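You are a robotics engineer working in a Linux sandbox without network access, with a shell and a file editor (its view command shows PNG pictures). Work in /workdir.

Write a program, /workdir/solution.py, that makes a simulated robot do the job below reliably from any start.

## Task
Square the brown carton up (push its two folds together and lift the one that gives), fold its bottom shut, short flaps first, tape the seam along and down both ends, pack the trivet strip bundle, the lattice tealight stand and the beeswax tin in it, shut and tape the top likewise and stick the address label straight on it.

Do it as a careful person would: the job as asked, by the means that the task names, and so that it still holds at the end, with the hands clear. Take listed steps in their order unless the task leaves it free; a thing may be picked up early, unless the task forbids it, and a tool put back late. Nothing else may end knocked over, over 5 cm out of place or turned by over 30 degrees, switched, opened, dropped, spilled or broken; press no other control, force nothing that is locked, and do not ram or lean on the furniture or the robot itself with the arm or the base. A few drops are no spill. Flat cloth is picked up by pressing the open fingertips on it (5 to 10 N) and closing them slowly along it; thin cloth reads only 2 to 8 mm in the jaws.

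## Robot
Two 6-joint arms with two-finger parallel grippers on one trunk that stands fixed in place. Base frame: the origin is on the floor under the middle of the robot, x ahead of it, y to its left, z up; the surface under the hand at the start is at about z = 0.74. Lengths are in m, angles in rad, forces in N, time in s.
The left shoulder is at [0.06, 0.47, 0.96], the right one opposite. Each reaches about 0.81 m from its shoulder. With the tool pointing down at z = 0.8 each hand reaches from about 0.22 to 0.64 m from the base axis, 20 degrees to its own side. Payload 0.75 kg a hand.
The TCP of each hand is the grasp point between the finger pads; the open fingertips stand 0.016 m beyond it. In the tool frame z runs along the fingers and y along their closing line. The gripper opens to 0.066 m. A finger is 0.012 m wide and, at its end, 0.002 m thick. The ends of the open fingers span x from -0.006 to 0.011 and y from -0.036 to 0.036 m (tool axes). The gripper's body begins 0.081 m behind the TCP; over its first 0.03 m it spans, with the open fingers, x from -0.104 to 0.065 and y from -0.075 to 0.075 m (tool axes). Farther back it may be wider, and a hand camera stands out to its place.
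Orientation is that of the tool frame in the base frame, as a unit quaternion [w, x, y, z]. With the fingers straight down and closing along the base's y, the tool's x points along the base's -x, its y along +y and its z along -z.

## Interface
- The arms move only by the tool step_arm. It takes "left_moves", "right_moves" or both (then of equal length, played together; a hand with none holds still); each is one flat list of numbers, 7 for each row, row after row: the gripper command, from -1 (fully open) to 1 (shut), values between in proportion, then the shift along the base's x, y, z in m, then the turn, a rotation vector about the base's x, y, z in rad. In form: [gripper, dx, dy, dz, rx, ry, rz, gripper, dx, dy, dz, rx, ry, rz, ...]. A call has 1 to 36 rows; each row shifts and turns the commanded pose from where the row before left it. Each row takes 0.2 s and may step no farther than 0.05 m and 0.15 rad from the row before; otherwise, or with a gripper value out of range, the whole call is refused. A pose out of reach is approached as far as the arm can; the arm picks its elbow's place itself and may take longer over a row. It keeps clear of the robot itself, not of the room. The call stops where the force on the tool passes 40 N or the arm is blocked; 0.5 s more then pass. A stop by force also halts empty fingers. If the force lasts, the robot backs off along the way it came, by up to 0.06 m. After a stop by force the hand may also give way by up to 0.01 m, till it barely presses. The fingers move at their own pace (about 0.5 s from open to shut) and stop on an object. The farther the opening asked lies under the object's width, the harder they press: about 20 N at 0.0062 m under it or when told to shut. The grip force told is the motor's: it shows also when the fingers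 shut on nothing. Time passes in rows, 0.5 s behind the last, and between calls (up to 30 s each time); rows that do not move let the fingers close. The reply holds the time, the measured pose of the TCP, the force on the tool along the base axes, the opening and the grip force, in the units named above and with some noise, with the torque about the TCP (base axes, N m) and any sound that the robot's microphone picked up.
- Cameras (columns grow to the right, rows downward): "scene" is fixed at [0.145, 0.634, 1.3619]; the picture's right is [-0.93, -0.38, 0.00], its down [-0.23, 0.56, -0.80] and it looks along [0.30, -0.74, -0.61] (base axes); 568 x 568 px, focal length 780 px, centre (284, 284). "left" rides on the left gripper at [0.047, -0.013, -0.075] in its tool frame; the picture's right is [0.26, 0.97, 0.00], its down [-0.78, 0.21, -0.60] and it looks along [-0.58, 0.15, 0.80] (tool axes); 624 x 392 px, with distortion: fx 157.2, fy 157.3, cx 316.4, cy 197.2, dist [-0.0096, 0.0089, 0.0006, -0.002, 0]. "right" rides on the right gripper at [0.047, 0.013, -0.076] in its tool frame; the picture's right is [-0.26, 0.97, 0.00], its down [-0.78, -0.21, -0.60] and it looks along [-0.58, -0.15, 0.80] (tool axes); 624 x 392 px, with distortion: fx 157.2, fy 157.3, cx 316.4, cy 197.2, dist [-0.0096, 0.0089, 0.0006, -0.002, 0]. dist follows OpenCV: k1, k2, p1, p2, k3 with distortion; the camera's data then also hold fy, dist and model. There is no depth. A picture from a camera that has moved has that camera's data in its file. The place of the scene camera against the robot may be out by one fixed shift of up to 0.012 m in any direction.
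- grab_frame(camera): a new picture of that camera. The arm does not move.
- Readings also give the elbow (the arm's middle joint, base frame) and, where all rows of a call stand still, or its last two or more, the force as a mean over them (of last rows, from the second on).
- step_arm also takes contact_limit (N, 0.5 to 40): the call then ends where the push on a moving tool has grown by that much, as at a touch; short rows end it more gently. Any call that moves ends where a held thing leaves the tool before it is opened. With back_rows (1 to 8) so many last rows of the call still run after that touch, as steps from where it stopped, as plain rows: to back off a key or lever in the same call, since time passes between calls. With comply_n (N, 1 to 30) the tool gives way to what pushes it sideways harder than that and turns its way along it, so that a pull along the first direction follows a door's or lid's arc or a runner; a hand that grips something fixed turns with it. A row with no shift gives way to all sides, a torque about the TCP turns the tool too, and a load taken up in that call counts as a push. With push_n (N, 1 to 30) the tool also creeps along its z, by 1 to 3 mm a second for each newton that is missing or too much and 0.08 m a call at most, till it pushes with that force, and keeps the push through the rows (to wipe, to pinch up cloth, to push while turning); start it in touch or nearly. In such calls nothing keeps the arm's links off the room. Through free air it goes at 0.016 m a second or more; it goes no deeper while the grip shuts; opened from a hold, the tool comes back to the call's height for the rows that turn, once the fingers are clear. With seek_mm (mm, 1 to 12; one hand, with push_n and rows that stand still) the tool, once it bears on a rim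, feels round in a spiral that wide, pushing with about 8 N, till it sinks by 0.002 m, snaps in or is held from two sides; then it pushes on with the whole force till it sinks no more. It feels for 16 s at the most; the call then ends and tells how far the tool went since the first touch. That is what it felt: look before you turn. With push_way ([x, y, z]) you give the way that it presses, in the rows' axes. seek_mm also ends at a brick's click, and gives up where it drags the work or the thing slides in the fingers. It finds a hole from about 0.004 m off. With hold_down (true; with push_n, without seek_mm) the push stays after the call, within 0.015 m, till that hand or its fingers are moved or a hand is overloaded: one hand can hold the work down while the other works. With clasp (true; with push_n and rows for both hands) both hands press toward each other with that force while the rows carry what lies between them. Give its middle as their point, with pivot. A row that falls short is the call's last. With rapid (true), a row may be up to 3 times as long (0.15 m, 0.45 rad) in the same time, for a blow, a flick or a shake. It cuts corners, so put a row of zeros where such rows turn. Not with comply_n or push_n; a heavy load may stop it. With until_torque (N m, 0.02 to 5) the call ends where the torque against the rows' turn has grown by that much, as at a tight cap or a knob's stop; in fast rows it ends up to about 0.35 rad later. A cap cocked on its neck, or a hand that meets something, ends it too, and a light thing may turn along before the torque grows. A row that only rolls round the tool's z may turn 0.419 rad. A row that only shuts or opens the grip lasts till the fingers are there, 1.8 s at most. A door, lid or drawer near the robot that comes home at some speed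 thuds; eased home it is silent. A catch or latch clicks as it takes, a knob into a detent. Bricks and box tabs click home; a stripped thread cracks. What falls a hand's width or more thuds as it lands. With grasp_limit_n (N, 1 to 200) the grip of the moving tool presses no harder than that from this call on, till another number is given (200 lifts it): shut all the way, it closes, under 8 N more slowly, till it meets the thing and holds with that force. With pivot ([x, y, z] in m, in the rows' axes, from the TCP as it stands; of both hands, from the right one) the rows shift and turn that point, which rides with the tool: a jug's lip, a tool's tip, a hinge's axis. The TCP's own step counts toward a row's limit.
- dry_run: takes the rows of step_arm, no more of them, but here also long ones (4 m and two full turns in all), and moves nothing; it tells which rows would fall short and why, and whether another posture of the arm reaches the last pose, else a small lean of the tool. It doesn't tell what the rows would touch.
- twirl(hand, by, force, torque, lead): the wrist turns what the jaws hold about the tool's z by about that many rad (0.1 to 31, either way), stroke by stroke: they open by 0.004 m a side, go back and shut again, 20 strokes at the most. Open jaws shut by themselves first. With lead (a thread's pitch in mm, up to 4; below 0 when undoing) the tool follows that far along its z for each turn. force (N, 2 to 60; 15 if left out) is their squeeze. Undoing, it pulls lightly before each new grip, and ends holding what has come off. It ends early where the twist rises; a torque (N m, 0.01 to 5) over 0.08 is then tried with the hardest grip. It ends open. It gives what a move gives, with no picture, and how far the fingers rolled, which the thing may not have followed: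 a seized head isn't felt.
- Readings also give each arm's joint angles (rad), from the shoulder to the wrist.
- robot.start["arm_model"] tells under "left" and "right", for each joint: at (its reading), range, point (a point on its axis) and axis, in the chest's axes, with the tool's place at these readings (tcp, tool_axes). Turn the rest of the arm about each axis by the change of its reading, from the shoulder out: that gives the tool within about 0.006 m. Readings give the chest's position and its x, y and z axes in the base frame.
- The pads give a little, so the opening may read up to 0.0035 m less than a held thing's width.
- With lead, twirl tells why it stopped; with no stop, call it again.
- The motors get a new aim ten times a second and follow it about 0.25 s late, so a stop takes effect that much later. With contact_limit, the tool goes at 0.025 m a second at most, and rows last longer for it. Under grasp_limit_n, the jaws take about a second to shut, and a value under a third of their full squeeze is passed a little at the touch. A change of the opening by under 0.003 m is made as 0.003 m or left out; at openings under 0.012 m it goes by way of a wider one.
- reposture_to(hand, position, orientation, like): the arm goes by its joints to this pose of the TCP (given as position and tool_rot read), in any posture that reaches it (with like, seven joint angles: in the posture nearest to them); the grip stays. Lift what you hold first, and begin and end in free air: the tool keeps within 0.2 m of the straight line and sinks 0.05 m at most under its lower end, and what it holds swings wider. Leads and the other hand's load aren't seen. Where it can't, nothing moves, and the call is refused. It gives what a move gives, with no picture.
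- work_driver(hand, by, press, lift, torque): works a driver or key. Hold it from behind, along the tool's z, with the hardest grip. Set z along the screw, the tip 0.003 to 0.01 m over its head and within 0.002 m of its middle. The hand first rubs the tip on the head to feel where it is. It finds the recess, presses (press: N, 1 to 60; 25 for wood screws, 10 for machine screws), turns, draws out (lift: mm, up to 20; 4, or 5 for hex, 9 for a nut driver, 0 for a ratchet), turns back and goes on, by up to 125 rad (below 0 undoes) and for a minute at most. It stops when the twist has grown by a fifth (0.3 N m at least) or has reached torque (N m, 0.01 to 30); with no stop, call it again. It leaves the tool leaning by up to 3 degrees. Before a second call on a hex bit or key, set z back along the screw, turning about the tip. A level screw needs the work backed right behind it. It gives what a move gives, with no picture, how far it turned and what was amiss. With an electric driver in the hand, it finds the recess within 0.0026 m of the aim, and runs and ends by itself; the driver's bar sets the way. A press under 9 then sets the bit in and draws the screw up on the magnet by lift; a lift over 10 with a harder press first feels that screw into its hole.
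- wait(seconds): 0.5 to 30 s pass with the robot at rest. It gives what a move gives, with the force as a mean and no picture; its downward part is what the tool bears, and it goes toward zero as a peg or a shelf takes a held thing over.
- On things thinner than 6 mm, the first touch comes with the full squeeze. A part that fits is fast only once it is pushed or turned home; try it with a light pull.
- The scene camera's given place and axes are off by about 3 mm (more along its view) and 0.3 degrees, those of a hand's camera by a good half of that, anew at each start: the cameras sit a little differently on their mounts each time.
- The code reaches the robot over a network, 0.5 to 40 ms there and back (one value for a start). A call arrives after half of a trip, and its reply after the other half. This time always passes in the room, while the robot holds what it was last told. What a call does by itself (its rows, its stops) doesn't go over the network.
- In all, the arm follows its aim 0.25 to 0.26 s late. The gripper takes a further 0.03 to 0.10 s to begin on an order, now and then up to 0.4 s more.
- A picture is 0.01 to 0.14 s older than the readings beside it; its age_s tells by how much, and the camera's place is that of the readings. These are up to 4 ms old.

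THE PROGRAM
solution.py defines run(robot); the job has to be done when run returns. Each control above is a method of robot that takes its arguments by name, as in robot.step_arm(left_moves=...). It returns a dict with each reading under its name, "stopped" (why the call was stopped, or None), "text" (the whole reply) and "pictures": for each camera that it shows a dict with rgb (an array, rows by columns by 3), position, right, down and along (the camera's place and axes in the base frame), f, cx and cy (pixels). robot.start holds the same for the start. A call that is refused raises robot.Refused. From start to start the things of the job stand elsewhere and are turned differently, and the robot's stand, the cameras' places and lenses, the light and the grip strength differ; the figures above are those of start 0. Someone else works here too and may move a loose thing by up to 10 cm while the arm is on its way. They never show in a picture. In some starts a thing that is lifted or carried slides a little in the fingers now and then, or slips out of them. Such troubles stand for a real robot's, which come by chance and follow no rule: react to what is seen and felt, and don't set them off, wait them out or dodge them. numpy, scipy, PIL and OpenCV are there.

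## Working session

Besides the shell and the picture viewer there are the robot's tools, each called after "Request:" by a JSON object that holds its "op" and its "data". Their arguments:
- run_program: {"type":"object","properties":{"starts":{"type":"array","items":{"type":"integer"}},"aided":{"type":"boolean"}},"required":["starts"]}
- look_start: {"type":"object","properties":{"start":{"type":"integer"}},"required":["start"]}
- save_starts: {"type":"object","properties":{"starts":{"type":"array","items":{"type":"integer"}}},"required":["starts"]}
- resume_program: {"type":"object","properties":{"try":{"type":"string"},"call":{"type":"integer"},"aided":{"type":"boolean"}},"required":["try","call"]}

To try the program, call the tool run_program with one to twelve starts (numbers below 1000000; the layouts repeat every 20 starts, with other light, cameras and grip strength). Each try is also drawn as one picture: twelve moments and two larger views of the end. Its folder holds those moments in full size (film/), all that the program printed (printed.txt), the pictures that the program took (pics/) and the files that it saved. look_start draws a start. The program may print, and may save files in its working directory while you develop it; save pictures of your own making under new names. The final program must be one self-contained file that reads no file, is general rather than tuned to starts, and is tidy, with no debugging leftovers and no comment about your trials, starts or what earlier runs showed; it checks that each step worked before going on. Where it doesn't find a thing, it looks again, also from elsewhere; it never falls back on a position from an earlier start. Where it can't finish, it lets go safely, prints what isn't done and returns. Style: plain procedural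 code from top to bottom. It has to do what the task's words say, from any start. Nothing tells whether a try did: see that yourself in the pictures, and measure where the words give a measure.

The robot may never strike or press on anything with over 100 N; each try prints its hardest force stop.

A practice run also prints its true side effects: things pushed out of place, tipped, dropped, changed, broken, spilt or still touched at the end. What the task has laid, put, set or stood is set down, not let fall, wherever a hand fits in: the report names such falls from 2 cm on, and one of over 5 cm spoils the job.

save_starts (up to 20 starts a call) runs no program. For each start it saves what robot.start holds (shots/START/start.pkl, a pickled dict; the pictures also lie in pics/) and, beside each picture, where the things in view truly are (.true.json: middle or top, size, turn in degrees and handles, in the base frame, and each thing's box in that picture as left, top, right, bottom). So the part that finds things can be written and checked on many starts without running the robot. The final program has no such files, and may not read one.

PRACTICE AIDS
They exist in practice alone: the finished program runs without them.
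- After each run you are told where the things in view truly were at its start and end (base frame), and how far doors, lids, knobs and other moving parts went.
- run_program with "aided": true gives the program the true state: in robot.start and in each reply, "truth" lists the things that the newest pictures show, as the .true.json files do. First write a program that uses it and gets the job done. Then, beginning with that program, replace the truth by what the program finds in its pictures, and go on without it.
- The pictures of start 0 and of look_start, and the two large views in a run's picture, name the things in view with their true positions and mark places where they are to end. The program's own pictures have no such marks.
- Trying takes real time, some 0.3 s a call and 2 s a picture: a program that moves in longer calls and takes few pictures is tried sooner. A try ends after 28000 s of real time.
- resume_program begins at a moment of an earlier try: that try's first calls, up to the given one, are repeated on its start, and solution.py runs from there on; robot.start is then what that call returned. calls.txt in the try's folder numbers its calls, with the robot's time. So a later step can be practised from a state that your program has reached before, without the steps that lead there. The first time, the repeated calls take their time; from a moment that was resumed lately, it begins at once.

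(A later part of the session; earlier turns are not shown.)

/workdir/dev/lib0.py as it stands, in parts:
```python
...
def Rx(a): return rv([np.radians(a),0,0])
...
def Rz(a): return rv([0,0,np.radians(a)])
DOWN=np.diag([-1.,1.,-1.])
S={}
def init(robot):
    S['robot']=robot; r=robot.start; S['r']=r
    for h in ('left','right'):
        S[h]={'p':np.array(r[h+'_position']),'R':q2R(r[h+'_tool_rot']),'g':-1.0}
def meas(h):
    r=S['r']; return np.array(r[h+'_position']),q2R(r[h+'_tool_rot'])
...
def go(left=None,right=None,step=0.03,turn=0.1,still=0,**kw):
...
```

```bash
cd /workdir; ls -R runs/002_start0; cut -c1-250 runs/002_start0/printed.txt | head -100; cat runs/002_start0/calls.txt | cut -c1-200
```

```text
runs/002_start0:
calls.txt
film
film.png
pics
printed.txt
solution.py

runs/002_start0/film:
00_0s.png
01_0s.png
02_6s.png
03_6s.png
04_6s.png
05_11s.png
06_11s.png
07_17s.png
08_17s.png
09_17s.png
10_20s.png
11_20s.png

runs/002_start0/pics:
000_left.json
000_left.png
000_right.json
000_right.png
000_scene.json
000_scene.png
010_right.json
010_right.png
011_left.json
011_left.png
014_right.json
014_right.png
015_left.json
015_left.png
017_right.json
017_right.png
020_right.json
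020_right.png
022_right.json
022_right.png
024_right.json
024_right.png
start left t 0.0 p [0.2782 0.0787 1.058 ] err [0. 0. 0.] rot [0. 0. 0.] F [0.1, -0.3, 0.9] gap 0.0661 None
start right t 0.0 p [ 0.3996 -0.191   0.9736] err [0. 0. 0.] rot [0. 0. 0.] F [-0.1, 0.9, 0.0] gap 0.0661 None
['Refused', 'start']
up left t 1.0 p [0.2784 0.078  1.0577] err [ 0.2 -0.7 -0.3] rot [-0.2  0.  -0.1] F [2.7, -5.0, 3.4] gap 0.0661 None
up right t 1.0 p [ 0.3993 -0.1912  0.9948] err [-0.3 -0.2 -8.8] rot [-0.6  0.8 -0. ] F [-0.7, 0.0, -3.6] gap 0.0661 None
time_s: 1.0
left_position: [0.2784, 0.078, 1.0577]
left_tool_rot: [-0.006, 0.003, 1.0, 0.008]
left_force: [2.7, -5.0, 3.4]
left_moment: [0.1, 0.02, 0.03]
left_finger_gap: 0.0661
left_grip_force: 0.1
left_joint angles: [1.061, 0.333, 0.0, 1.124, 0.003, 1.703, 1.056]
left_elbow: [0.1349, 0.3351, 1.2239]
right_position: [0.3993, -0.1912, 0.9948]
right_tool_rot: [-0.015, -0.002, 1.0, -0.012]
right_force: [-0.7, 0.0, -3.6]
right_moment: [0.04, -0.04, -0.03]
right_finger_gap: 0.0661
right_grip_force: 0.1
right_joint angles: [0.688, 0.311, 0.0, 1.368, 0.0, 1.499, 0.684]
right_elbow: [0.175, -0.376, 1.227]
right joints allow a turn about the tool's z of: [2.269, -3.665]
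chest position: [-0.0, 0.0001, 0.9601]
chest axes: [[1.0, 0.0, 0.0], [0.0, 1.0, 0.0], [0.0, 0.0, 1.0]] dict_keys(['stopped', 'text', 'time_s', 'left_position', 'left_tool_rot', 'left_force', 'left_moment', 'left_finger_gap', 'left_grip_force', 'left_joint angles', 'left_elbow', 'right_pos
down left t 1.9 p [0.2784 0.078  1.0576] err [ 0.2 -0.7 -0.4] rot [-0.2  0.  -0.1] F [2.9, -5.0, 1.9] gap 0.0661 None
down right t 1.9 p [ 0.4005 -0.1904  0.9741] err [0.9 0.6 0.5] rot [ 0.2 -0.2 -0. ] F [4.1, 4.1, 2.2] gap 0.0661 None
up left t 2.8 p [0.2783 0.0781 1.0575] err [ 0.1 -0.6 -0.5] rot [-0.2  0.  -0.1] F [2.3, -5.3, 2.3] gap 0.0661 None
up right t 2.8 p [ 0.3988 -0.1918  0.9954] err [-0.8 -0.8 -8.2] rot [-0.7  0.9 -0. ] F [-0.1, -0.8, -2.2] gap 0.0661 None
down left t 3.8 p [0.2783 0.0781 1.0574] err [ 0.1 -0.6 -0.6] rot [-0.2  0.  -0.1] F [2.6, -4.2, 2.8] gap 0.0661 None
down right t 3.8 p [ 0.401  -0.19    0.9764] err [1.4 1.  2.8] rot [ 0.2 -0.3  0. ] F [2.9, 2.4, 2.9] gap 0.0661 None
up left t 4.7 p [0.2783 0.0782 1.0574] err [ 0.1 -0.5 -0.6] rot [-0.2  0.  -0.1] F [2.7, -4.0, 3.3] gap 0.0661 None
up right t 4.7 p [ 0.3986 -0.192   0.9946] err [-1. -1. -9.] rot [-0.7  0.9 -0. ] F [0.1, -1.7, -3.7] gap 0.0661 None
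down left t 5.6 p [0.2783 0.0782 1.0574] err [ 0.1 -0.5 -0.6] rot [-0.2  0.  -0.1] F [-0.9, 1.4, -1.0] gap 0.0661 None
down right t 5.6 p [ 0.4009 -0.1904  0.976 ] err [1.3 0.6 2.4] rot [ 0.2 -0.2 -0. ] F [3.1, 3.0, 2.5] gap 0.0661 None
still left t 6.8 p [0.2783 0.0782 1.0574] err [ 0.1 -0.5 -0.6] rot [-0.2  0.   0. ] F [-0.5, -0.2, -0.5] gap 0.0661 None
still right t 6.8 p [ 0.4008 -0.1905  0.9756] err [1.2 0.5 2. ] rot [ 0.2 -0.2 -0. ] F [3.8, 3.4, 2.4] gap 0.0661 None
time_s: 6.8
left_position: [0.2783, 0.0782, 1.0574]
left_tool_rot: [-0.006, 0.002, 1.0, 0.008]
left_force: [-0.5, -0.2, -0.5]
left_mean force: [-0.19, 0.66, -0.86]
left_moment: [-0.06, -0.09, -0.03]
left_finger_gap: 0.0661
left_grip_force: 0.0
left_joint angles: [1.061, 0.333, 0.0, 1.126, 0.003, 1.703, 1.056]
left_elbow: [0.1349, 0.3351, 1.2239]
right_position: [0.4008, -0.1905, 0.9756]
right_tool_rot: [-0.006, -0.002, 1.0, -0.005]
right_force: [3.8, 3.4, 2.4]
right_mean force: [2.94, 2.87, 2.41]
right_moment: [-0.04, 0.01, -0.02]
right_finger_gap: 0.0661
right_grip_force: 0.1
right_joint angles: [0.688, 0.311, 0.0, 1.435, 0.0, 1.414, 0.684]
right_elbow: [0.175, -0.376, 1.227]
right joints allow a turn about the tool's z of: [2.269, -3.665]
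chest position: [-0.0, 0.0001, 0.9601]
chest axes: [[1.0, 0.0, 0.0], [0.0, 1.0, 0.0], [0.0, 0.0, 1.0]]
a left t 9.7 p [0.4448 0.152  0.9494] err [-5.2  2.  -0.6] rot [-0.1  0.6  0.1] F [-8.5, 6.8, -1.9] gap 0.0661 None
a right t 9.7 p [ 0.4163 -0.5465  0.9816] err [-3.7  3.5  1.6] rot [0.9 0.1 0. ] F [-7.0, 1.8, -2.7] gap 0.0661 None
taken dict_keys(['stopped', 'text', 'taken', 'truth', 'pictures'])
b left t 11.5 p [0.4942 0.1216 0.8681] err [-5.8  1.6 -1.9] rot [-0.2  0.6  0. ] F [-12.3, 7.7, -0.1] gap 0.0661 None
b right t 11.5 p [ 0.5233 -0.5315  0.8506] err [-6.7 -1.5  0.6] rot [0.9 0.3 0.1] F [-7.8, 1.3, 0.2] gap 0.0661 None
c left t 13.2 p [0.4948 0.121  0.8685] err [-5.2  1.  -1.5] rot [-0.3  0.5  0. ] F [-11.0, 8.1, -0.9] gap 0.0661 None
c right t 13.2 p [ 0.5283 -0.5254  0.8549] err [-1.7  4.6 -5.1] rot [1.2 1.1 0.8] F [7.2, -0.5, -2.7] gap 0.0661 None
c left t 16.7 p [0.4955 0.1214 0.8687] err [-4.5  1.4 -1.3] rot [-0.3  0.5  0. ] F [-8.5, 7.8, -0.5] gap 0.0661 None
c right t 16.7 p [ 0.5467 -0.5315  0.86  ] err [-3.3 -1.5  0. ] rot [ 0.7 -0.6 -0.9] F [-11.7, 0.5, 0.3] gap 0.0661 None
c left t 18.5 p [0.4956 0.1214 0.8687] err [-4.4  1.4 -1.3] rot [-0.3  0.5  0. ] F [-8.0, 6.5, 0.2] gap 0.0661 None
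c right t 18.5 p [ 0.3988 -0.5458  0.8582] err [-1.2  4.2 -1.8] rot [ 0.8 -0.3 -0.4] F [7.6, -1.6, -3.4] gap 0.0661 None
c left t 19.9 p [0.4958 0.1214 0.8688] err [-4.2  1.4 -1.2] rot [-0.3  0.5  0. ] F [-6.7, 6.1, 0.3] gap 0.0661 None
c right t 19.9 p [ 0.4461 -0.5508  0.9516] err [-3.9 -0.8  1.6] rot [ 0.5 -0.9 -1. ] F [-9.8, 2.0, -0.2] gap 0.0661 None
[{'name': 'brown carton', 'centre': [0.432, -0.167, 0.742], 'size': [0.21, 0.101, 0.004], 'yaw': -102.0, 'tilt': 0, 'foot_top_z': [0.74, 0.743]}, {'name': 'trivet strip bundle', 'centre': [0.407, 0.17, 0.749], 'size': [0.14, 0.042, 0.019], 'yaw': 53.
right hand would fall short: row 1 (row 1: joint 5 at its end (1 is at the shoulder); short by 0.435 m and 0.0 rad; no clear posture reaches the last pose from here) dict_keys(['stopped', 'text', 'right hand would fall short', 'truth', 'pictures'])
1 1.0 s step_arm
2 1.9 s step_arm
3 2.8 s step_arm
4 3.8 s step_arm
5 4.7 s step_arm
6 5.6 s step_arm
7 6.8 s step_arm
8 9.7 s step_arm
9 9.7 s grab_frame
10 9.7 s grab_frame
11 11.5 s step_arm
12 11.5 s grab_frame
13 11.5 s grab_frame
14 13.2 s step_arm
15 13.3 s grab_frame
16 16.7 s step_arm
17 16.7 s grab_frame
18 18.5 s step_arm
19 18.6 s grab_frame
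20 19.9 s step_arm
21 19.9 s grab_frame
22 19.9 s dry_run
```

```bash
cd /workdir; cat > dev/mont.py <<'EOF'
import sys
from PIL import Image, ImageDraw
import os
# usage: mont.py out cols scale files...
out,cols,sc=sys.argv[1],int(sys.argv[2]),float(sys.argv[3]); fs=sys.argv[4:]
ims=[Image.open(f).convert('RGB') for f in fs]
w=int(max(i.width for i in ims)*sc);h=int(max(i.height for i in ims)*sc)
W=Image.new('RGB',(w*min(cols,len(ims)),h*((len(ims)+cols-1)//cols)))
for k,(i,f) in enumerate(zip(ims,fs)):
    i=i.resize((int(i.width*sc),int(i.height*sc)),Image.LANCZOS)
    ImageDraw.Draw(i).text((3,3),os.path.basename(f)[:-4],fill=(0,255,255))
    W.paste(i,(w*(k%cols),h*(k//cols)))
W.save(out)
EOF
P=runs/002_start0/pics; python3 dev/mont.py /tmp/a.png 2 1.4 $P/010_right.png $P/014_right.png $P/015_left.png $P/020_right.png $P/022_right.png $P/024_right.png
```

```text
(no output)
```

View /tmp/a.png

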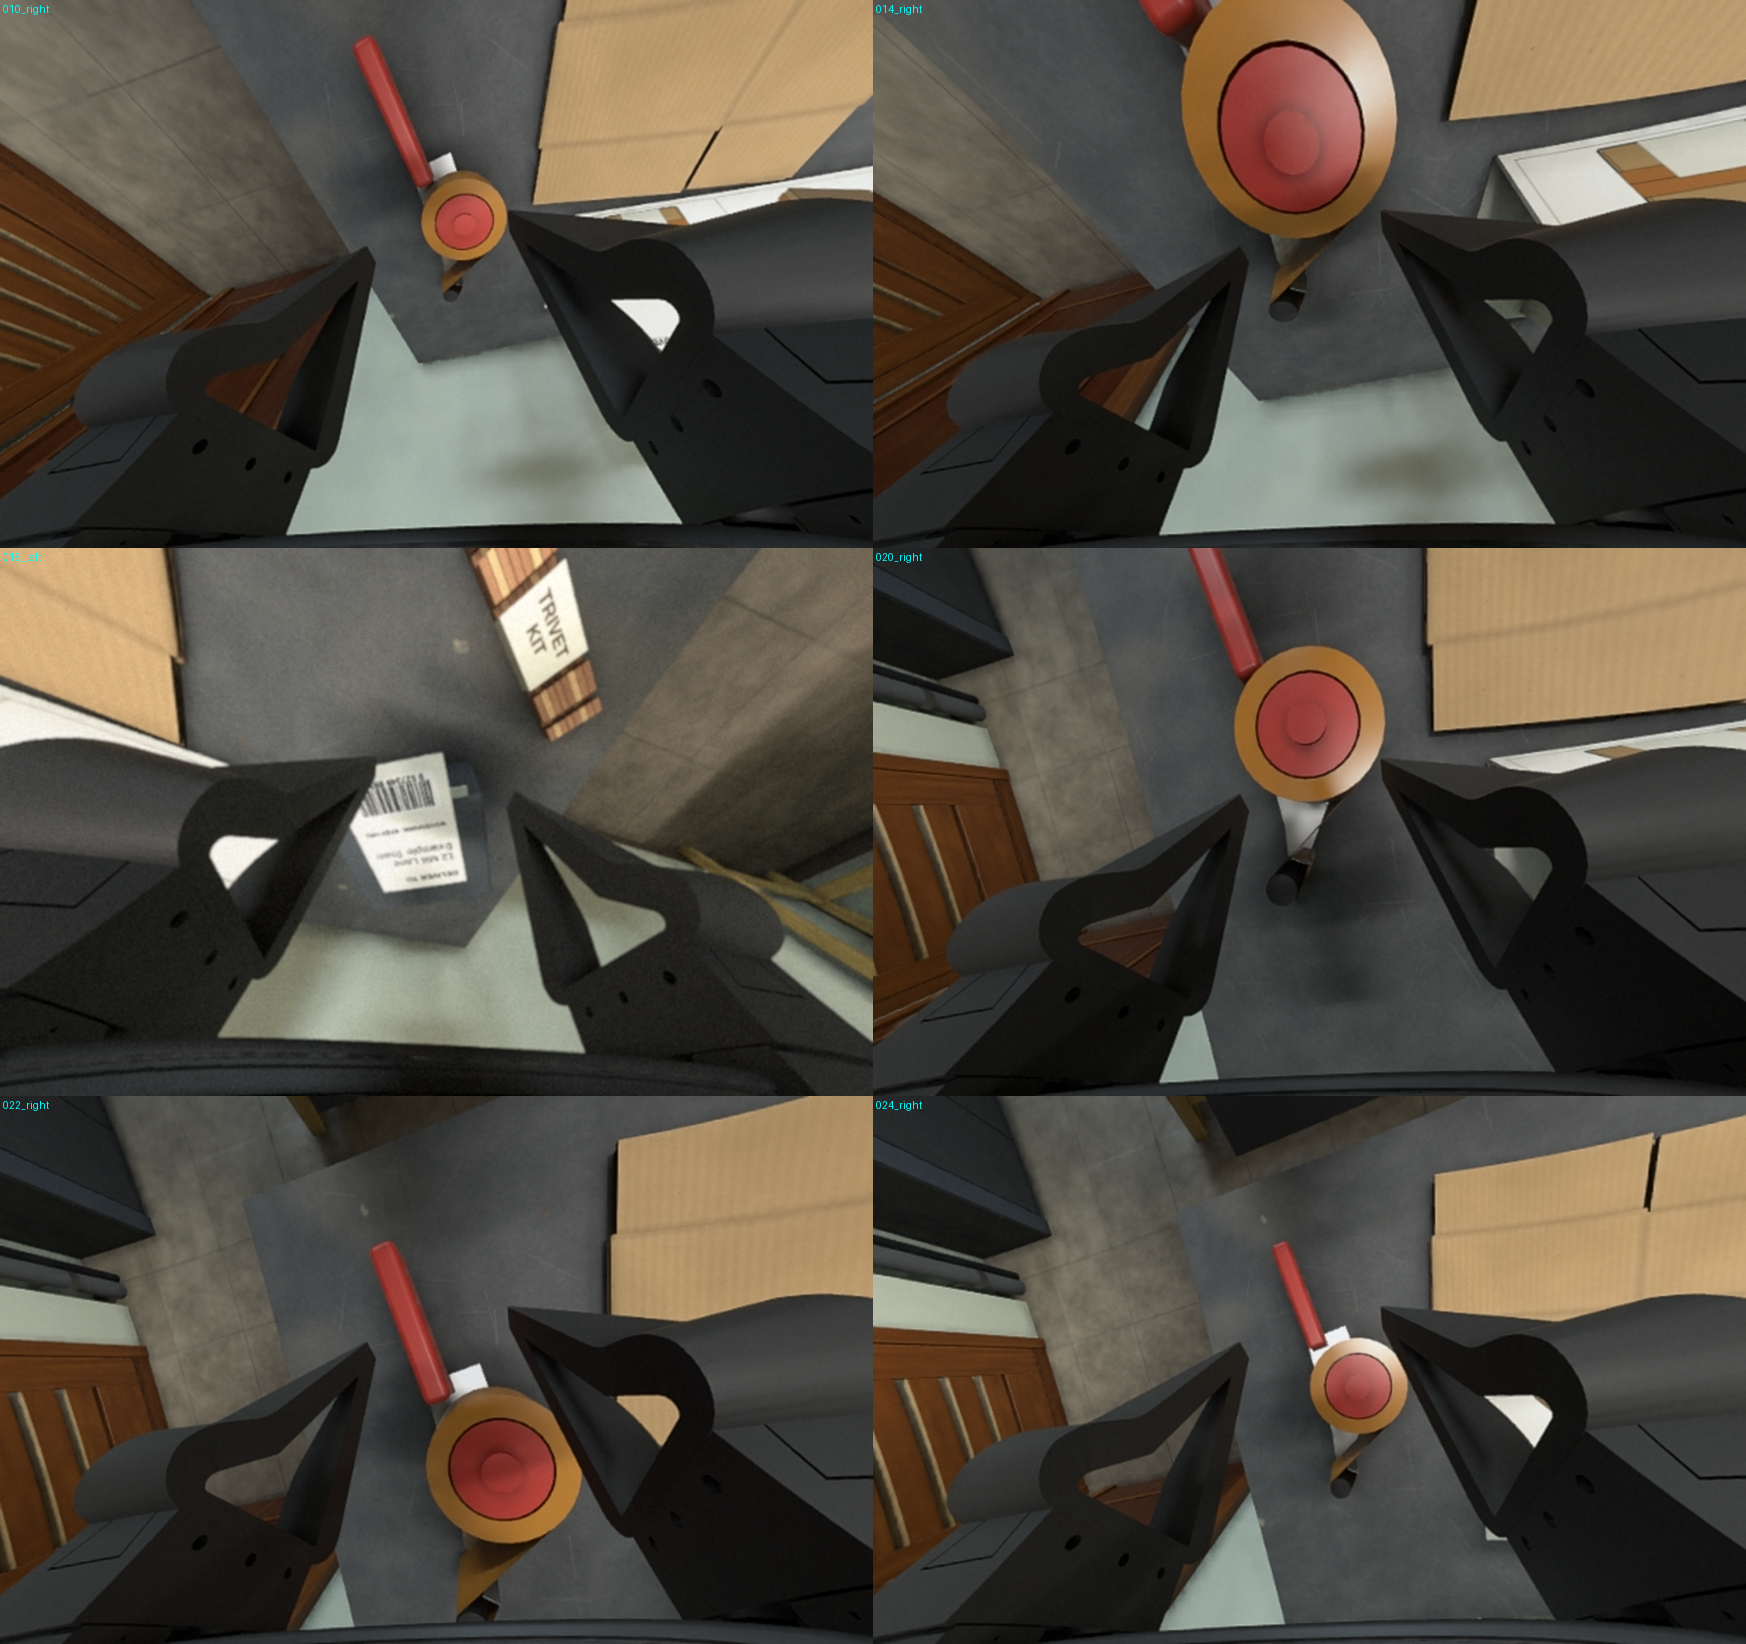

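View /workdir/runs/002_start0/film.png

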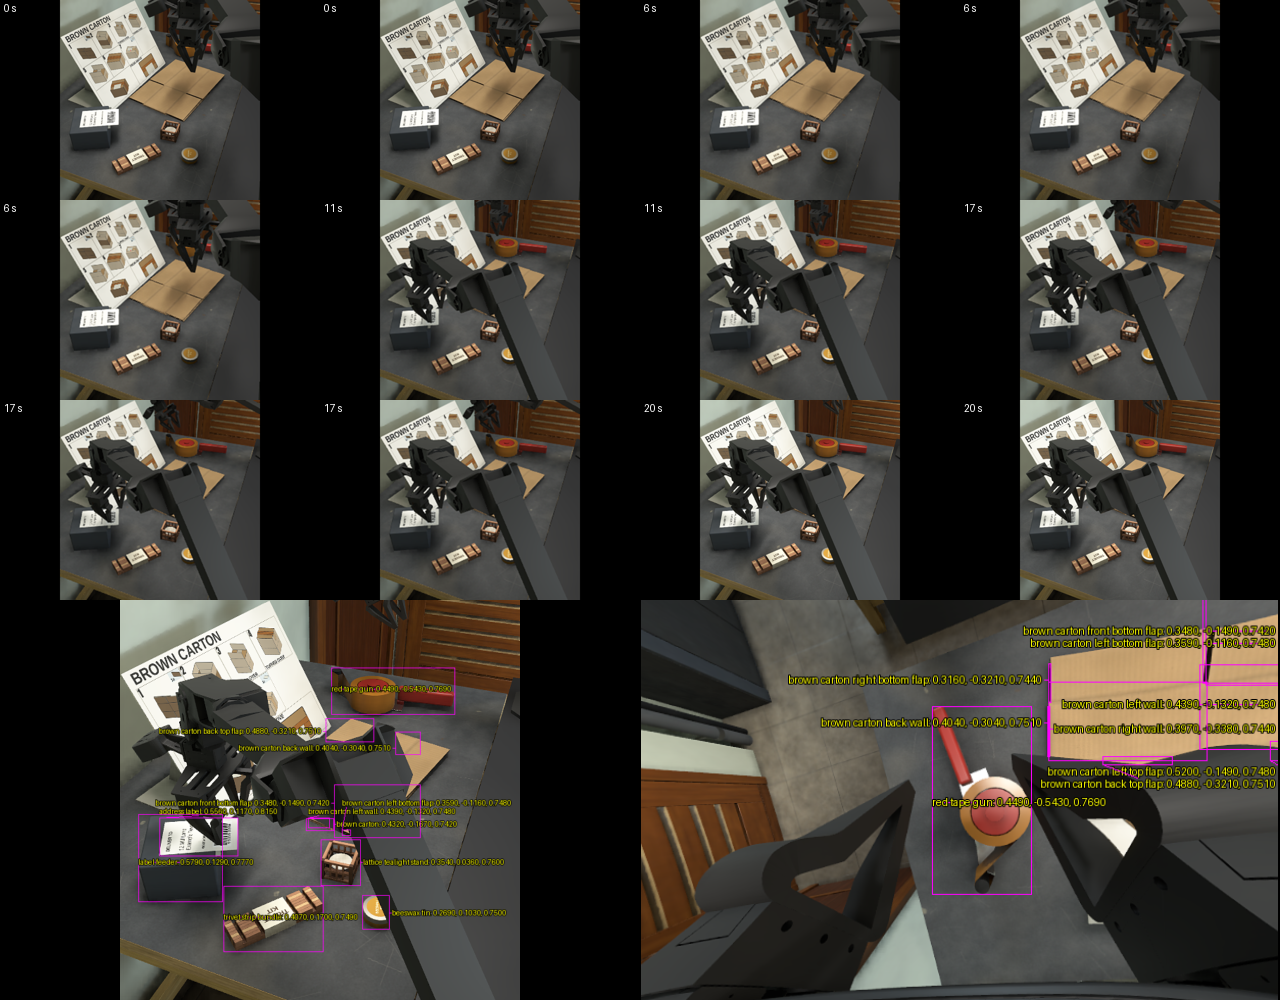

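```bash
cd /workdir; cat > dev/top.py <<'EOF'
import numpy as np, cv2, pickle, sys, json
def proj(c,P):
    d=P-np.array(c['position']); z=d@np.array(c['along']); x=d@np.array(c['right'])/z; y=d@np.array(c['down'])/z
    if 'dist' in c:
        k1,k2,p1,p2,k3=c['dist']; r2=x*x+y*y; k=1+k1*r2+k2*r2*r2+k3*r2**3
        x,y=x*k+2*p1*x*y+p2*(r2+2*x*x),y*k+p1*(r2+2*y*y)+2*p2*x*y
    u=c['cx']+c['f']*x; v=c['cy']+c.get('fy',c['f'])*y
    return np.where(z>0,u,-1),np.where(z>0,v,-1)
def top(c,z=0.74,xr=(0.05,0.85),yr=(-0.8,0.4),res=0.0025,grid=0.1):
    xs=np.arange(xr[1],xr[0],-res); ys=np.arange(yr[1],yr[0],-res)
    P=np.stack([*np.meshgrid(xs,ys,indexing='ij'),np.full((len(xs),len(ys)),z)],-1)
    u,v=proj(c,P); im=cv2.remap(c['rgb'],u.astype('f4'),v.astype('f4'),cv2.INTER_CUBIC)
    if grid:
      for x in np.arange(np.ceil(xr[0]/grid)*grid,xr[1],grid):
        for y in np.arange(np.ceil(yr[0]/grid)*grid,yr[1],grid):
            cv2.circle(im,(int(round((yr[1]-y)/res)),int(round((xr[1]-x)/res))),1,(0,255,0) if abs(y)>1e-6 and abs(x-0.4)>1e-6 else (255,255,0),-1)
    return im
def load(f):
    c=json.load(open(f[:-4]+'.json')); c['rgb']=cv2.imread(f)[...,::-1].copy(); return c
if __name__=='__main__':
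    ims=[]
    for s in range(20):
        d=pickle.load(open(f'shots/{s}/start.pkl','rb')); im=top(d['pictures']['scene']); cv2.putText(im,str(s),(5,25),0,0.9,(0,255,255),2); ims.append(im)
    W=np.vstack([np.hstack(ims[i:i+4]) for i in range(0,20,4)])
    cv2.imwrite('/tmp/a.png',W[...,::-1])
EOF
python3 dev/top.py
```

```text
(no output)
```

View /tmp/a.png

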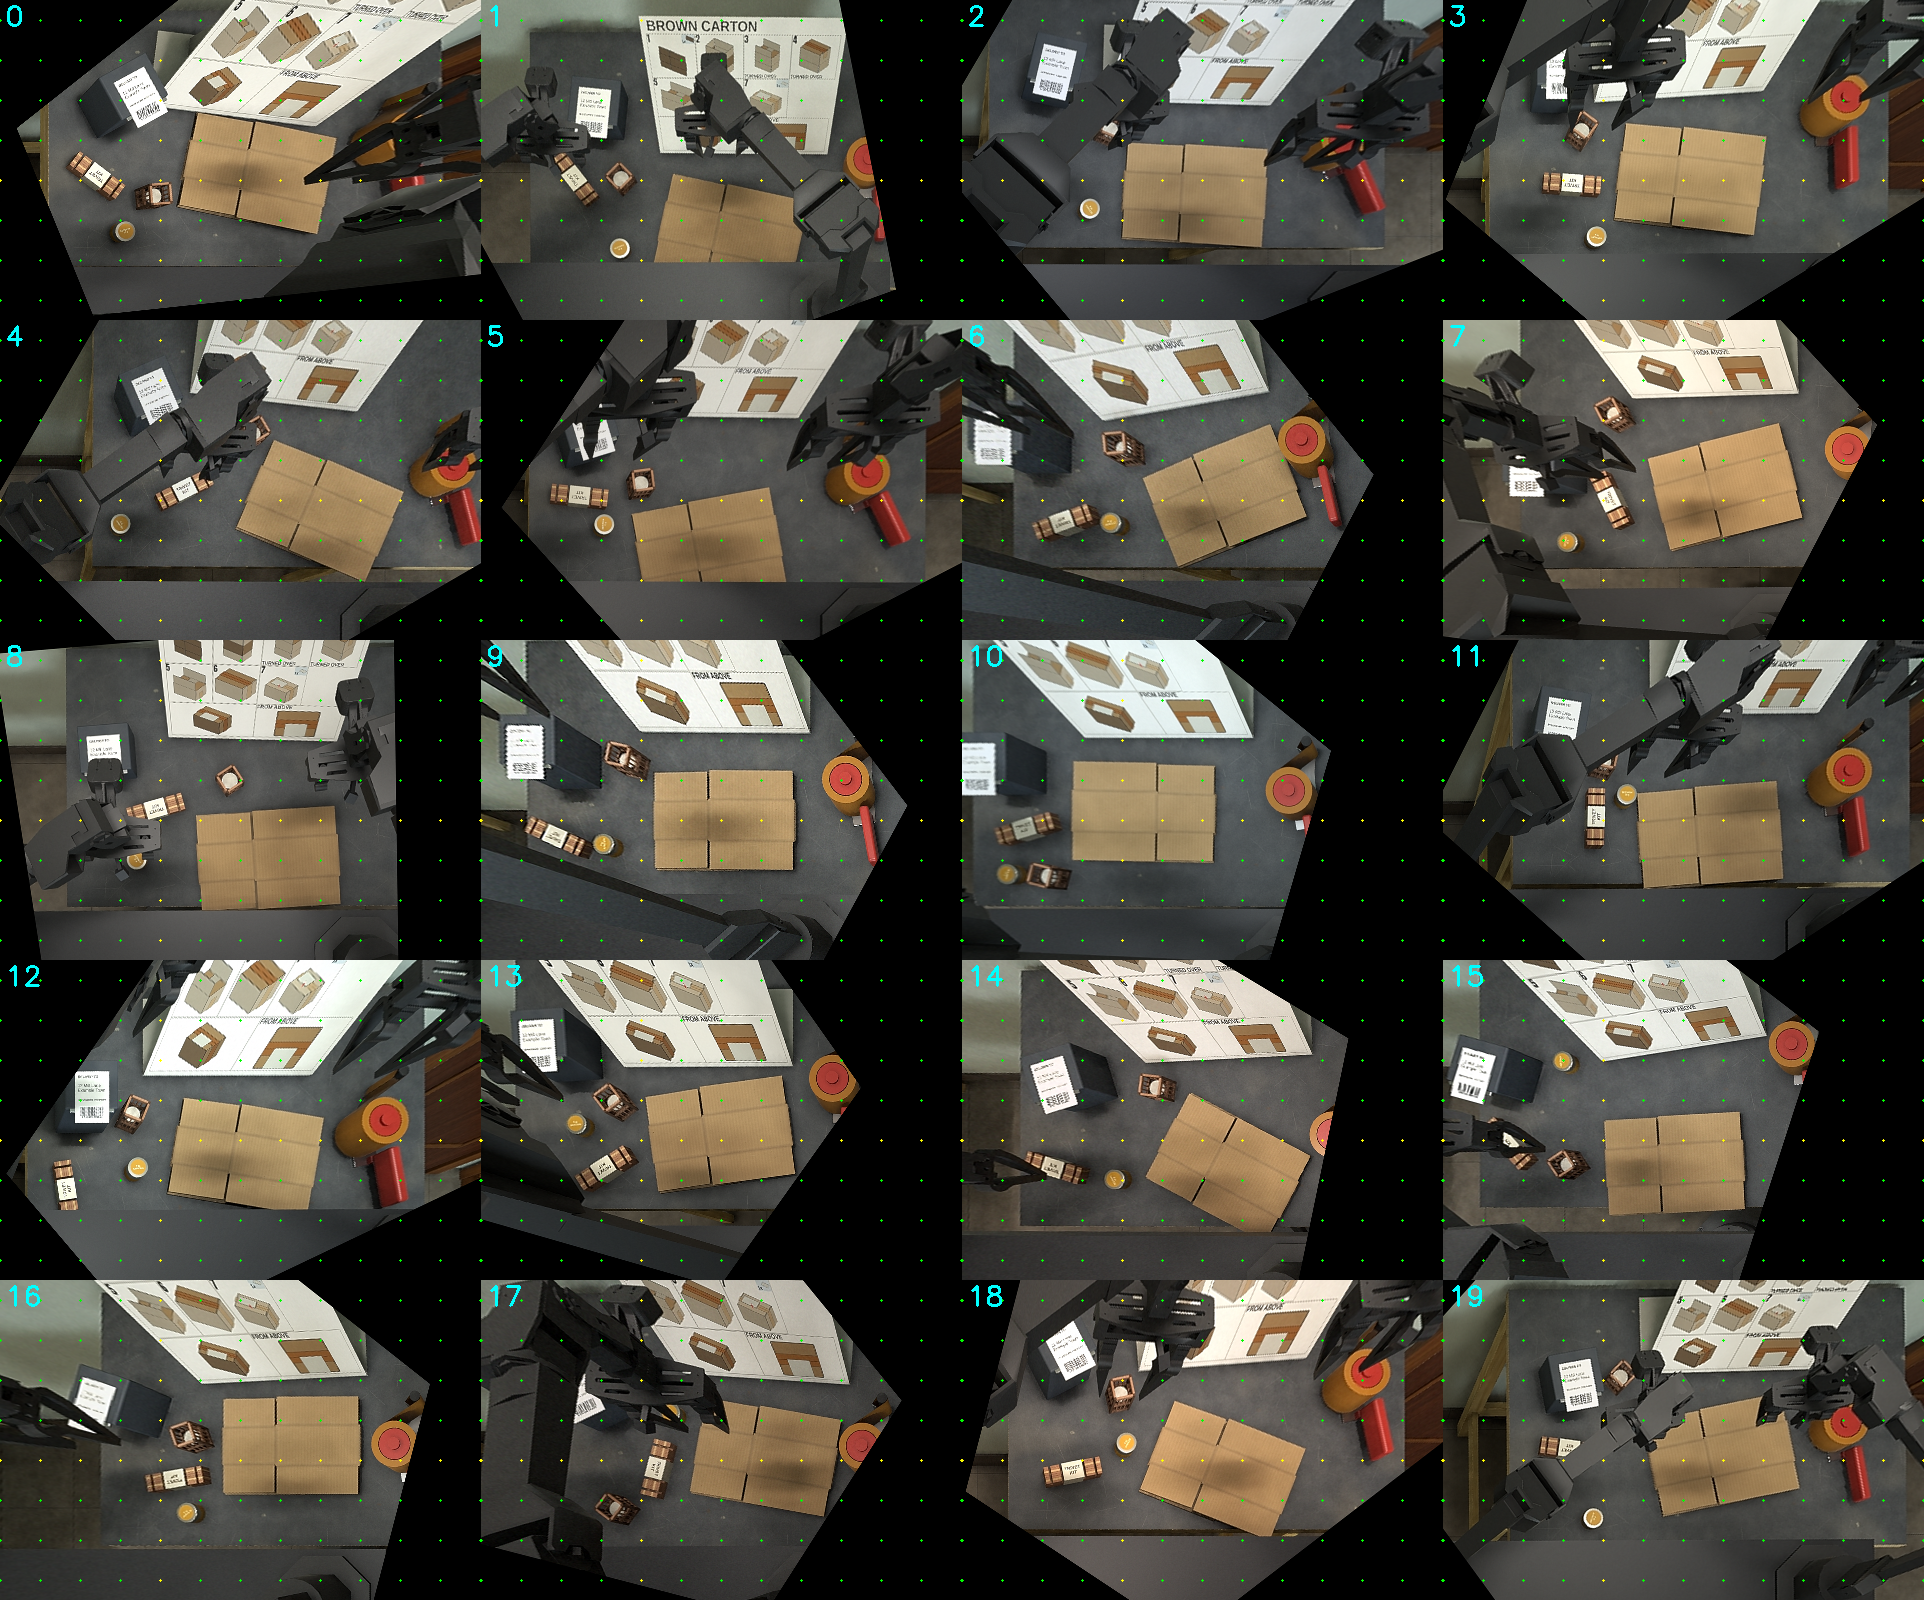

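```bash
cd /workdir
cat > dev/kin.py <<'EOF'
import numpy as np, pickle
from scipy.spatial.transform import Rotation as Rot
def rv(v): return Rot.from_rotvec(v).as_matrix()
d=pickle.load(open('/workdir/shots/0/start.pkl','rb')); AM=d['arm_model']; CH=np.array([0,0,0.96])
J=[0,1,3,4,5,6]
def fk(h,q,pts=False):
    m=AM[h]; R=np.eye(3); t=np.zeros(3); P=[];A=[]
    for i,j in enumerate(J):
        a=np.array(m['axis'][j]); a/=np.linalg.norm(a); p=np.array(m['point'][j])
        P.append(R@p+t+CH);A.append(R@a)
        r=rv(a*(q[i]-m['at'][j])); t=t+R@(p-r@p); R=R@r
    out=R@np.array(m['tcp'])+t+CH,R@np.array(m['tool_axes']).T
    return out+(np.array(P),np.array(A)) if pts else out
if __name__=='__main__':
    np.set_printoptions(precision=4,suppress=True)
    for h in ('left','right'):
        print(h,*fk(h,np.zeros(6),True),sep='\n')
EOF
python3 dev/kin.py
```

```text
left
[0.1195 0.47   1.7598]
[[ 1.      0.0008 -0.0008]
 [-0.0008  1.      0.0001]
 [ 0.0007 -0.      1.    ]]
[[0.06   0.47   0.912 ]
 [0.06   0.47   0.96  ]
 [0.1195 0.47   1.26  ]
 [0.1195 0.47   1.4601]
 [0.1196 0.47   1.56  ]
 [0.1196 0.47   1.6648]]
[[ 0.      0.     -1.    ]
 [ 0.      1.      0.    ]
 [ 0.      1.      0.    ]
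 [-0.      0.     -1.    ]
 [ 0.      1.      0.    ]
 [-0.     -0.0001 -1.    ]]
right
[ 0.1196 -0.4701  1.7598]
[[ 1.     -0.0007 -0.0007]
 [ 0.0007  1.      0.    ]
 [ 0.0007  0.      1.    ]]
[[ 0.06   -0.47    0.9119]
 [ 0.06   -0.47    0.96  ]
 [ 0.1196 -0.47    1.26  ]
 [ 0.1197 -0.47    1.46  ]
 [ 0.1196 -0.47    1.5601]
 [ 0.1197 -0.47    1.6648]]
[[0.     0.     1.    ]
 [0.0001 1.     0.    ]
 [0.0001 1.     0.    ]
 [0.0001 0.     1.    ]
 [0.0002 1.     0.    ]
 [0.0001 0.     1.    ]]
```

```bash
cd /workdir; cat >> dev/lib0.py <<'EOF'
def pic(cam='scene'):
    r=S['robot'].grab_frame(camera=cam); S['truth']=r.get('truth'); return r['pictures'][cam]
def tr(tag='',cams=('scene',)):
    T={}
    for c in cams:
        pic(c); T.update({t['name']:t for t in S['truth']})
    c=T.get('brown carton',{})
    print(tag,'t=%.0f'%S['r']['time_s'],c.get('centre'),c.get('yaw'),c.get('tilt'),' '.join('%s=%d'%(''.join(w[0] for w in n.split()[2:3])+''.join(w[0] for w in n.split()[3:4]),t['now']) for n,t in sorted(T.items()) if 'now' in t))
    return T
def sh(h,tag=''):
    r=S['r']; p,R=meas(h)
    print('  ',tag,h[0],'p',p,'err',((p-S[h]['p'])*1000).round(1),'rot',np.degrees(Rot.from_matrix(R@S[h]['R'].T).as_rotvec()).round(1),'F',r[h+'_force'],'gap',r[h+'_finger_gap'],r[h+'_grip_force'],'q',np.round(r[h+'_joint angles'],2)[[0,1,3,4,5,6]],r['stopped'] or '')
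def tip(p,R): return np.array(p)-0.016*R[:,2]
def sync(h):
    S[h]['p'],S[h]['R']=meas(h)
EOF
cat dev/lib0.py > solution.py; cat >> solution.py <<'EOF'
def run(robot):
    init(robot)
    RL=Rx(-35)@Rz(90)@DOWN; RR=Rx(25)@DOWN
    x=0.385; yl=-0.045; yr=-0.395
    go(left=(tip([x,yl+0.02,0.85],RL),RL,0.2),right=(tip([x,yr-0.015,0.85],RR),RR,1)); sh('left');sh('right')
    go(left=(tip([x,yl+0.02,0.77],RL),),right=(tip([x,yr-0.015,0.77],RR),)); sh('left');sh('right')
    r=go(right=(tip([x,yr-0.015,0.72],RR),),contact_limit=6,step=0.005); sh('right'); print(r['text'])
    p0=meas('right')[0]
    go(right=(None,),still=2); sh('right')
    sync('right')
    go(left=(tip([x,yl+0.02,0.735],RL),),step=0.005); sh('left')
    tr('start')
    for i in range(5):
        go(left=(S['left']['p']+[0,-0.005,0],),right=(S['right']['p']+[0,0.005,0.001],),step=0.005); sh('left');sh('right')
    tr('pushed',('scene','right','left'))
    for i in range(4):
        go(left=(S['left']['p']+[0,-0.002,0],),right=(S['right']['p']+[0,0.002,0.01],),step=0.005); sh('left');sh('right')
        tr('lift')
EOF
```

```text
(no output)
```

Request:
{"op": "run_program", "data": {"starts": [9], "aided": true}}

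```text
start 9: the program ran to its end; ended at 20 s after 22 calls; force stops 0; side effects: order carton left is still touched; order carton right is still touched; picture: runs/003_start9/film.png
truly, at the start (base frame, m): brown carton middle [0.385, -0.15, 0.742], turned -90.0 degrees; trivet strip bundle middle [0.339, 0.181, 0.749], turned 65.0 degrees; brown carton inside top [0.34, -0.15, 0.813], turned -90.0 degrees; lattice tealight stand middle [0.52, 0.0, 0.76], turned -12.0 degrees; beeswax tin middle [0.32, 0.062, 0.75], turned -178.0 degrees; address label middle [0.49, 0.15, 0.815], turned -90.0 degrees; brown carton left wall middle [0.385, -0.115, 0.748], turned to 2.0 degrees (shut 90.0, open 0.0); brown carton back wall middle [0.385, -0.29, 0.751], turned to 178.0 degrees (shut 90.0, open 0.0); brown carton left bottom flap middle [0.303, -0.115, 0.748], turned to 0.0 degrees (shut 90.0, open 0.0); brown carton front bottom flap middle [0.299, -0.15, 0.742], turned to 0.0 degrees (shut 90.0, open 0.0); brown carton back bottom flap middle [0.299, -0.29, 0.751], turned to 0.0 degrees (shut 90.0, open 0.0); brown carton left top flap middle [0.467, -0.115, 0.748], turned to 0.0 degrees (shut 90.0, open 0.0); brown carton front top flap middle [0.471, -0.15, 0.742], turned to 0.0 degrees (shut 90.0, open 0.0); brown carton back top flap middle [0.471, -0.29, 0.751], turned to 0.0 degrees (shut 90.0, open 0.0); brown carton right wall middle [0.385, -0.325, 0.744], turned to 2.0 degrees (shut 90.0, open 0.0); brown carton right bottom flap middle [0.303, -0.325, 0.744], turned to -0.0 degrees (shut 90.0, open 0.0)
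truly, at the end (base frame, m): brown carton middle [0.39, -0.153, 0.753], turned -90.0 degrees; brown carton inside top [0.345, -0.145, 0.825], turned -90.0 degrees; lattice tealight stand middle [0.52, 0.0, 0.76], turned -12.0 degrees; beeswax tin middle [0.32, 0.062, 0.75], turned -178.0 degrees; address label middle [0.49, 0.15, 0.815], turned -90.0 degrees; brown carton right wall middle [0.39, -0.327, 0.775], turned to 2.0 degrees (shut 90.0, open 0.0); brown carton left wall middle [0.39, -0.117, 0.756], turned to 2.0 degrees (shut 90.0, open 0.0); brown carton right bottom flap middle [0.308, -0.327, 0.775], turned to -0.0 degrees (shut 90.0, open 0.0); brown carton back wall middle [0.39, -0.291, 0.778], turned to 178.0 degrees (shut 90.0, open 0.0); brown carton left top flap middle [0.472, -0.117, 0.756], turned to 0.0 degrees (shut 90.0, open 0.0); brown carton left bottom flap middle [0.308, -0.117, 0.756], turned to 0.0 degrees (shut 90.0, open 0.0); brown carton back bottom flap middle [0.304, -0.291, 0.778], turned to 0.0 degrees (shut 90.0, open 0.0); brown carton front top flap middle [0.476, -0.153, 0.753], turned to 0.0 degrees (shut 90.0, open 0.0); brown carton back top flap middle [0.476, -0.291, 0.778], turned to 0.0 degrees (shut 90.0, open 0.0); brown carton front bottom flap middle [0.304, -0.153, 0.753], turned to 0.0 degrees (shut 90.0, open 0.0); red tape gun middle [0.419, -0.556, 0.769], turned 10.0 degrees
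truly, parts that move: brown carton left wall turns from 90 (shut) to 0 (open) degrees: 2 at the start, 2 to 2 on the way, 2 at the end; brown carton back wall turns from 90 (shut) to 0 (open) degrees: 178 at the start, 178 to 178 on the way, 178 at the end; brown carton left bottom flap turns from 90 (shut) to 0 (open) degrees: 0 at the start, 0 to 0 on the way, 0 at the end; brown carton front bottom flap turns from 90 (shut) to 0 (open) degrees: 0 at the start, 0 to 0 on the way, 0 at the end; brown carton back bottom flap turns from 90 (shut) to 0 (open) degrees: 0 at the start, 0 to 0 on the way, 0 at the end; brown carton left top flap turns from 90 (shut) to 0 (open) degrees: 0 at the start, 0 to 0 on the way, 0 at the end; brown carton front top flap turns from 90 (shut) to 0 (open) degrees: 0 at the start, 0 to 0 on the way, 0 at the end; brown carton back top flap turns from 90 (shut) to 0 (open) degrees: 0 at the start, 0 to 0 on the way, 0 at the end
ot [ 0.8 -1.1  1.3] F [-4.9, 10.5, 9.2] gap 0.0257 0.0 q [0.86 0.86 1.38 0.75 0.53 1.86] 
    r p [ 0.3811 -0.4035  0.7557] err [-0.5 -3.8 -3.1] rot [-0.2  0.2  0.3] F [3.6, -0.3, -4.5] gap 0.0 23.9 q [-0.06  0.46  2.21  0.79  0.66 -0.73] 
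    l p [ 0.3935 -0.0281  0.7573] err [8.5 7.7 9.2] rot [ 0.8 -1.1  1.4] F [-6.4, 10.9, 8.4] gap 0.0257 0.1 q [0.87 0.88 1.35 0.73 0.53 1.88] 
    r p [ 0.3811 -0.3988  0.7557] err [-0.5 -4.1 -4.1] rot [-0.4  0.3  0.3] F [5.0, -1.9, -4.3] gap 0.0 23.9 q [-0.05  0.46  2.21  0.79  0.66 -0.72] 
    l p [ 0.3949 -0.03    0.7575] err [ 9.9 10.8  9.4] rot [ 0.9 -1.1  1.2] F [-9.2, 17.4, 13.9] gap 0.0257 0.0 q [0.87 0.88 1.34 0.72 0.54 1.9 ] 
    r p [ 0.3827 -0.3998  0.7562] err [  1.1 -10.1  -4.6] rot [-0.6  0.  -0.6] F [4.7, -5.7, -5.5] gap 0.0 24.4 q [-0.05  0.46  2.21  0.79  0.65 -0.71] 
pushed t=16 [0.387, -0.15, 0.742] -90.0 0 bb=0 bt=0 bw=178 fb=0 ft=0 lb=0 lt=0 lw=2 rb=0 rw=2
    l p [ 0.3957 -0.0305  0.7577] err [10.7 12.3  9.6] rot [ 1.  -1.1  1.3] F [-8.7, 17.9, 12.8] gap 0.0255 0.2 q [0.87 0.89 1.33 0.71 0.55 1.91] 
    r p [ 0.3838 -0.4006  0.7653] err [  2.2 -12.9  -5.5] rot [-0.8 -0.1 -1. ] F [3.0, -6.1, -5.6] gap 0.0 24.3 q [-0.05  0.42  2.22  0.77  0.66 -0.68] 
lift t=17 [0.387, -0.151, 0.745] -90.0 2 bb=0 bt=0 bw=178 fb=0 ft=0 lb=0 lt=0 lw=2 rb=0 rw=2
    l p [ 0.3968 -0.0314  0.7576] err [11.8 13.4  9.5] rot [ 1.2 -1.   1.3] F [-8.8, 20.0, 14.7] gap 0.0255 0.0 q [0.87 0.89 1.32 0.7  0.55 1.92] 
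    r p [ 0.3845 -0.401   0.7746] err [  2.9 -15.3  -6.2] rot [-1.1 -0.2 -1.2] F [2.1, -8.3, -5.7] gap 0.0 23.9 q [-0.05  0.39  2.22  0.74  0.68 -0.64] 
lift t=18 [0.388, -0.152, 0.747] -90.0 3 bb=0 bt=0 bw=178 fb=0 ft=0 lb=0 lt=0 lw=2 rb=0 rw=2
    l p [ 0.3974 -0.0322  0.7575] err [12.4 14.6  9.4] rot [ 1.4 -1.   1.3] F [-11.0, 23.0, 16.5] gap 0.0255 0.0 q [0.87 0.89 1.31 0.69 0.56 1.93] 
    r p [ 0.3845 -0.4013  0.7842] err [  2.9 -17.6  -6.6] rot [-1.1 -0.1 -1.6] F [1.1, -9.1, -5.8] gap 0.0 24.2 q [-0.05  0.36  2.22  0.72  0.7  -0.6 ] 
lift t=19 [0.389, -0.152, 0.75] -90.0 5 bb=0 bt=0 bw=178 fb=0 ft=0 lb=0 lt=0 lw=2 rb=0 rw=2
    l p [ 0.3987 -0.0332  0.7578] err [13.7 15.6  9.7] rot [ 1.3 -1.1  1.4] F [-10.4, 22.9, 16.1] gap 0.0255 0.1 q [0.87 0.9  1.3  0.68 0.56 1.94] 
    r p [ 0.3854 -0.4014  0.7944] err [  3.8 -19.7  -6.4] rot [-1.3 -0.4 -1.9] F [2.2, -11.5, -4.0] gap 0.0 24.0 q [-0.05  0.33  2.22  0.7   0.72 -0.57] 
lift t=20 [0.39, -0.153, 0.753] -90.0 6 bb=0 bt=0 bw=178 fb=0 ft=0 lb=0 lt=0 lw=2 rb=0 rw=2
```

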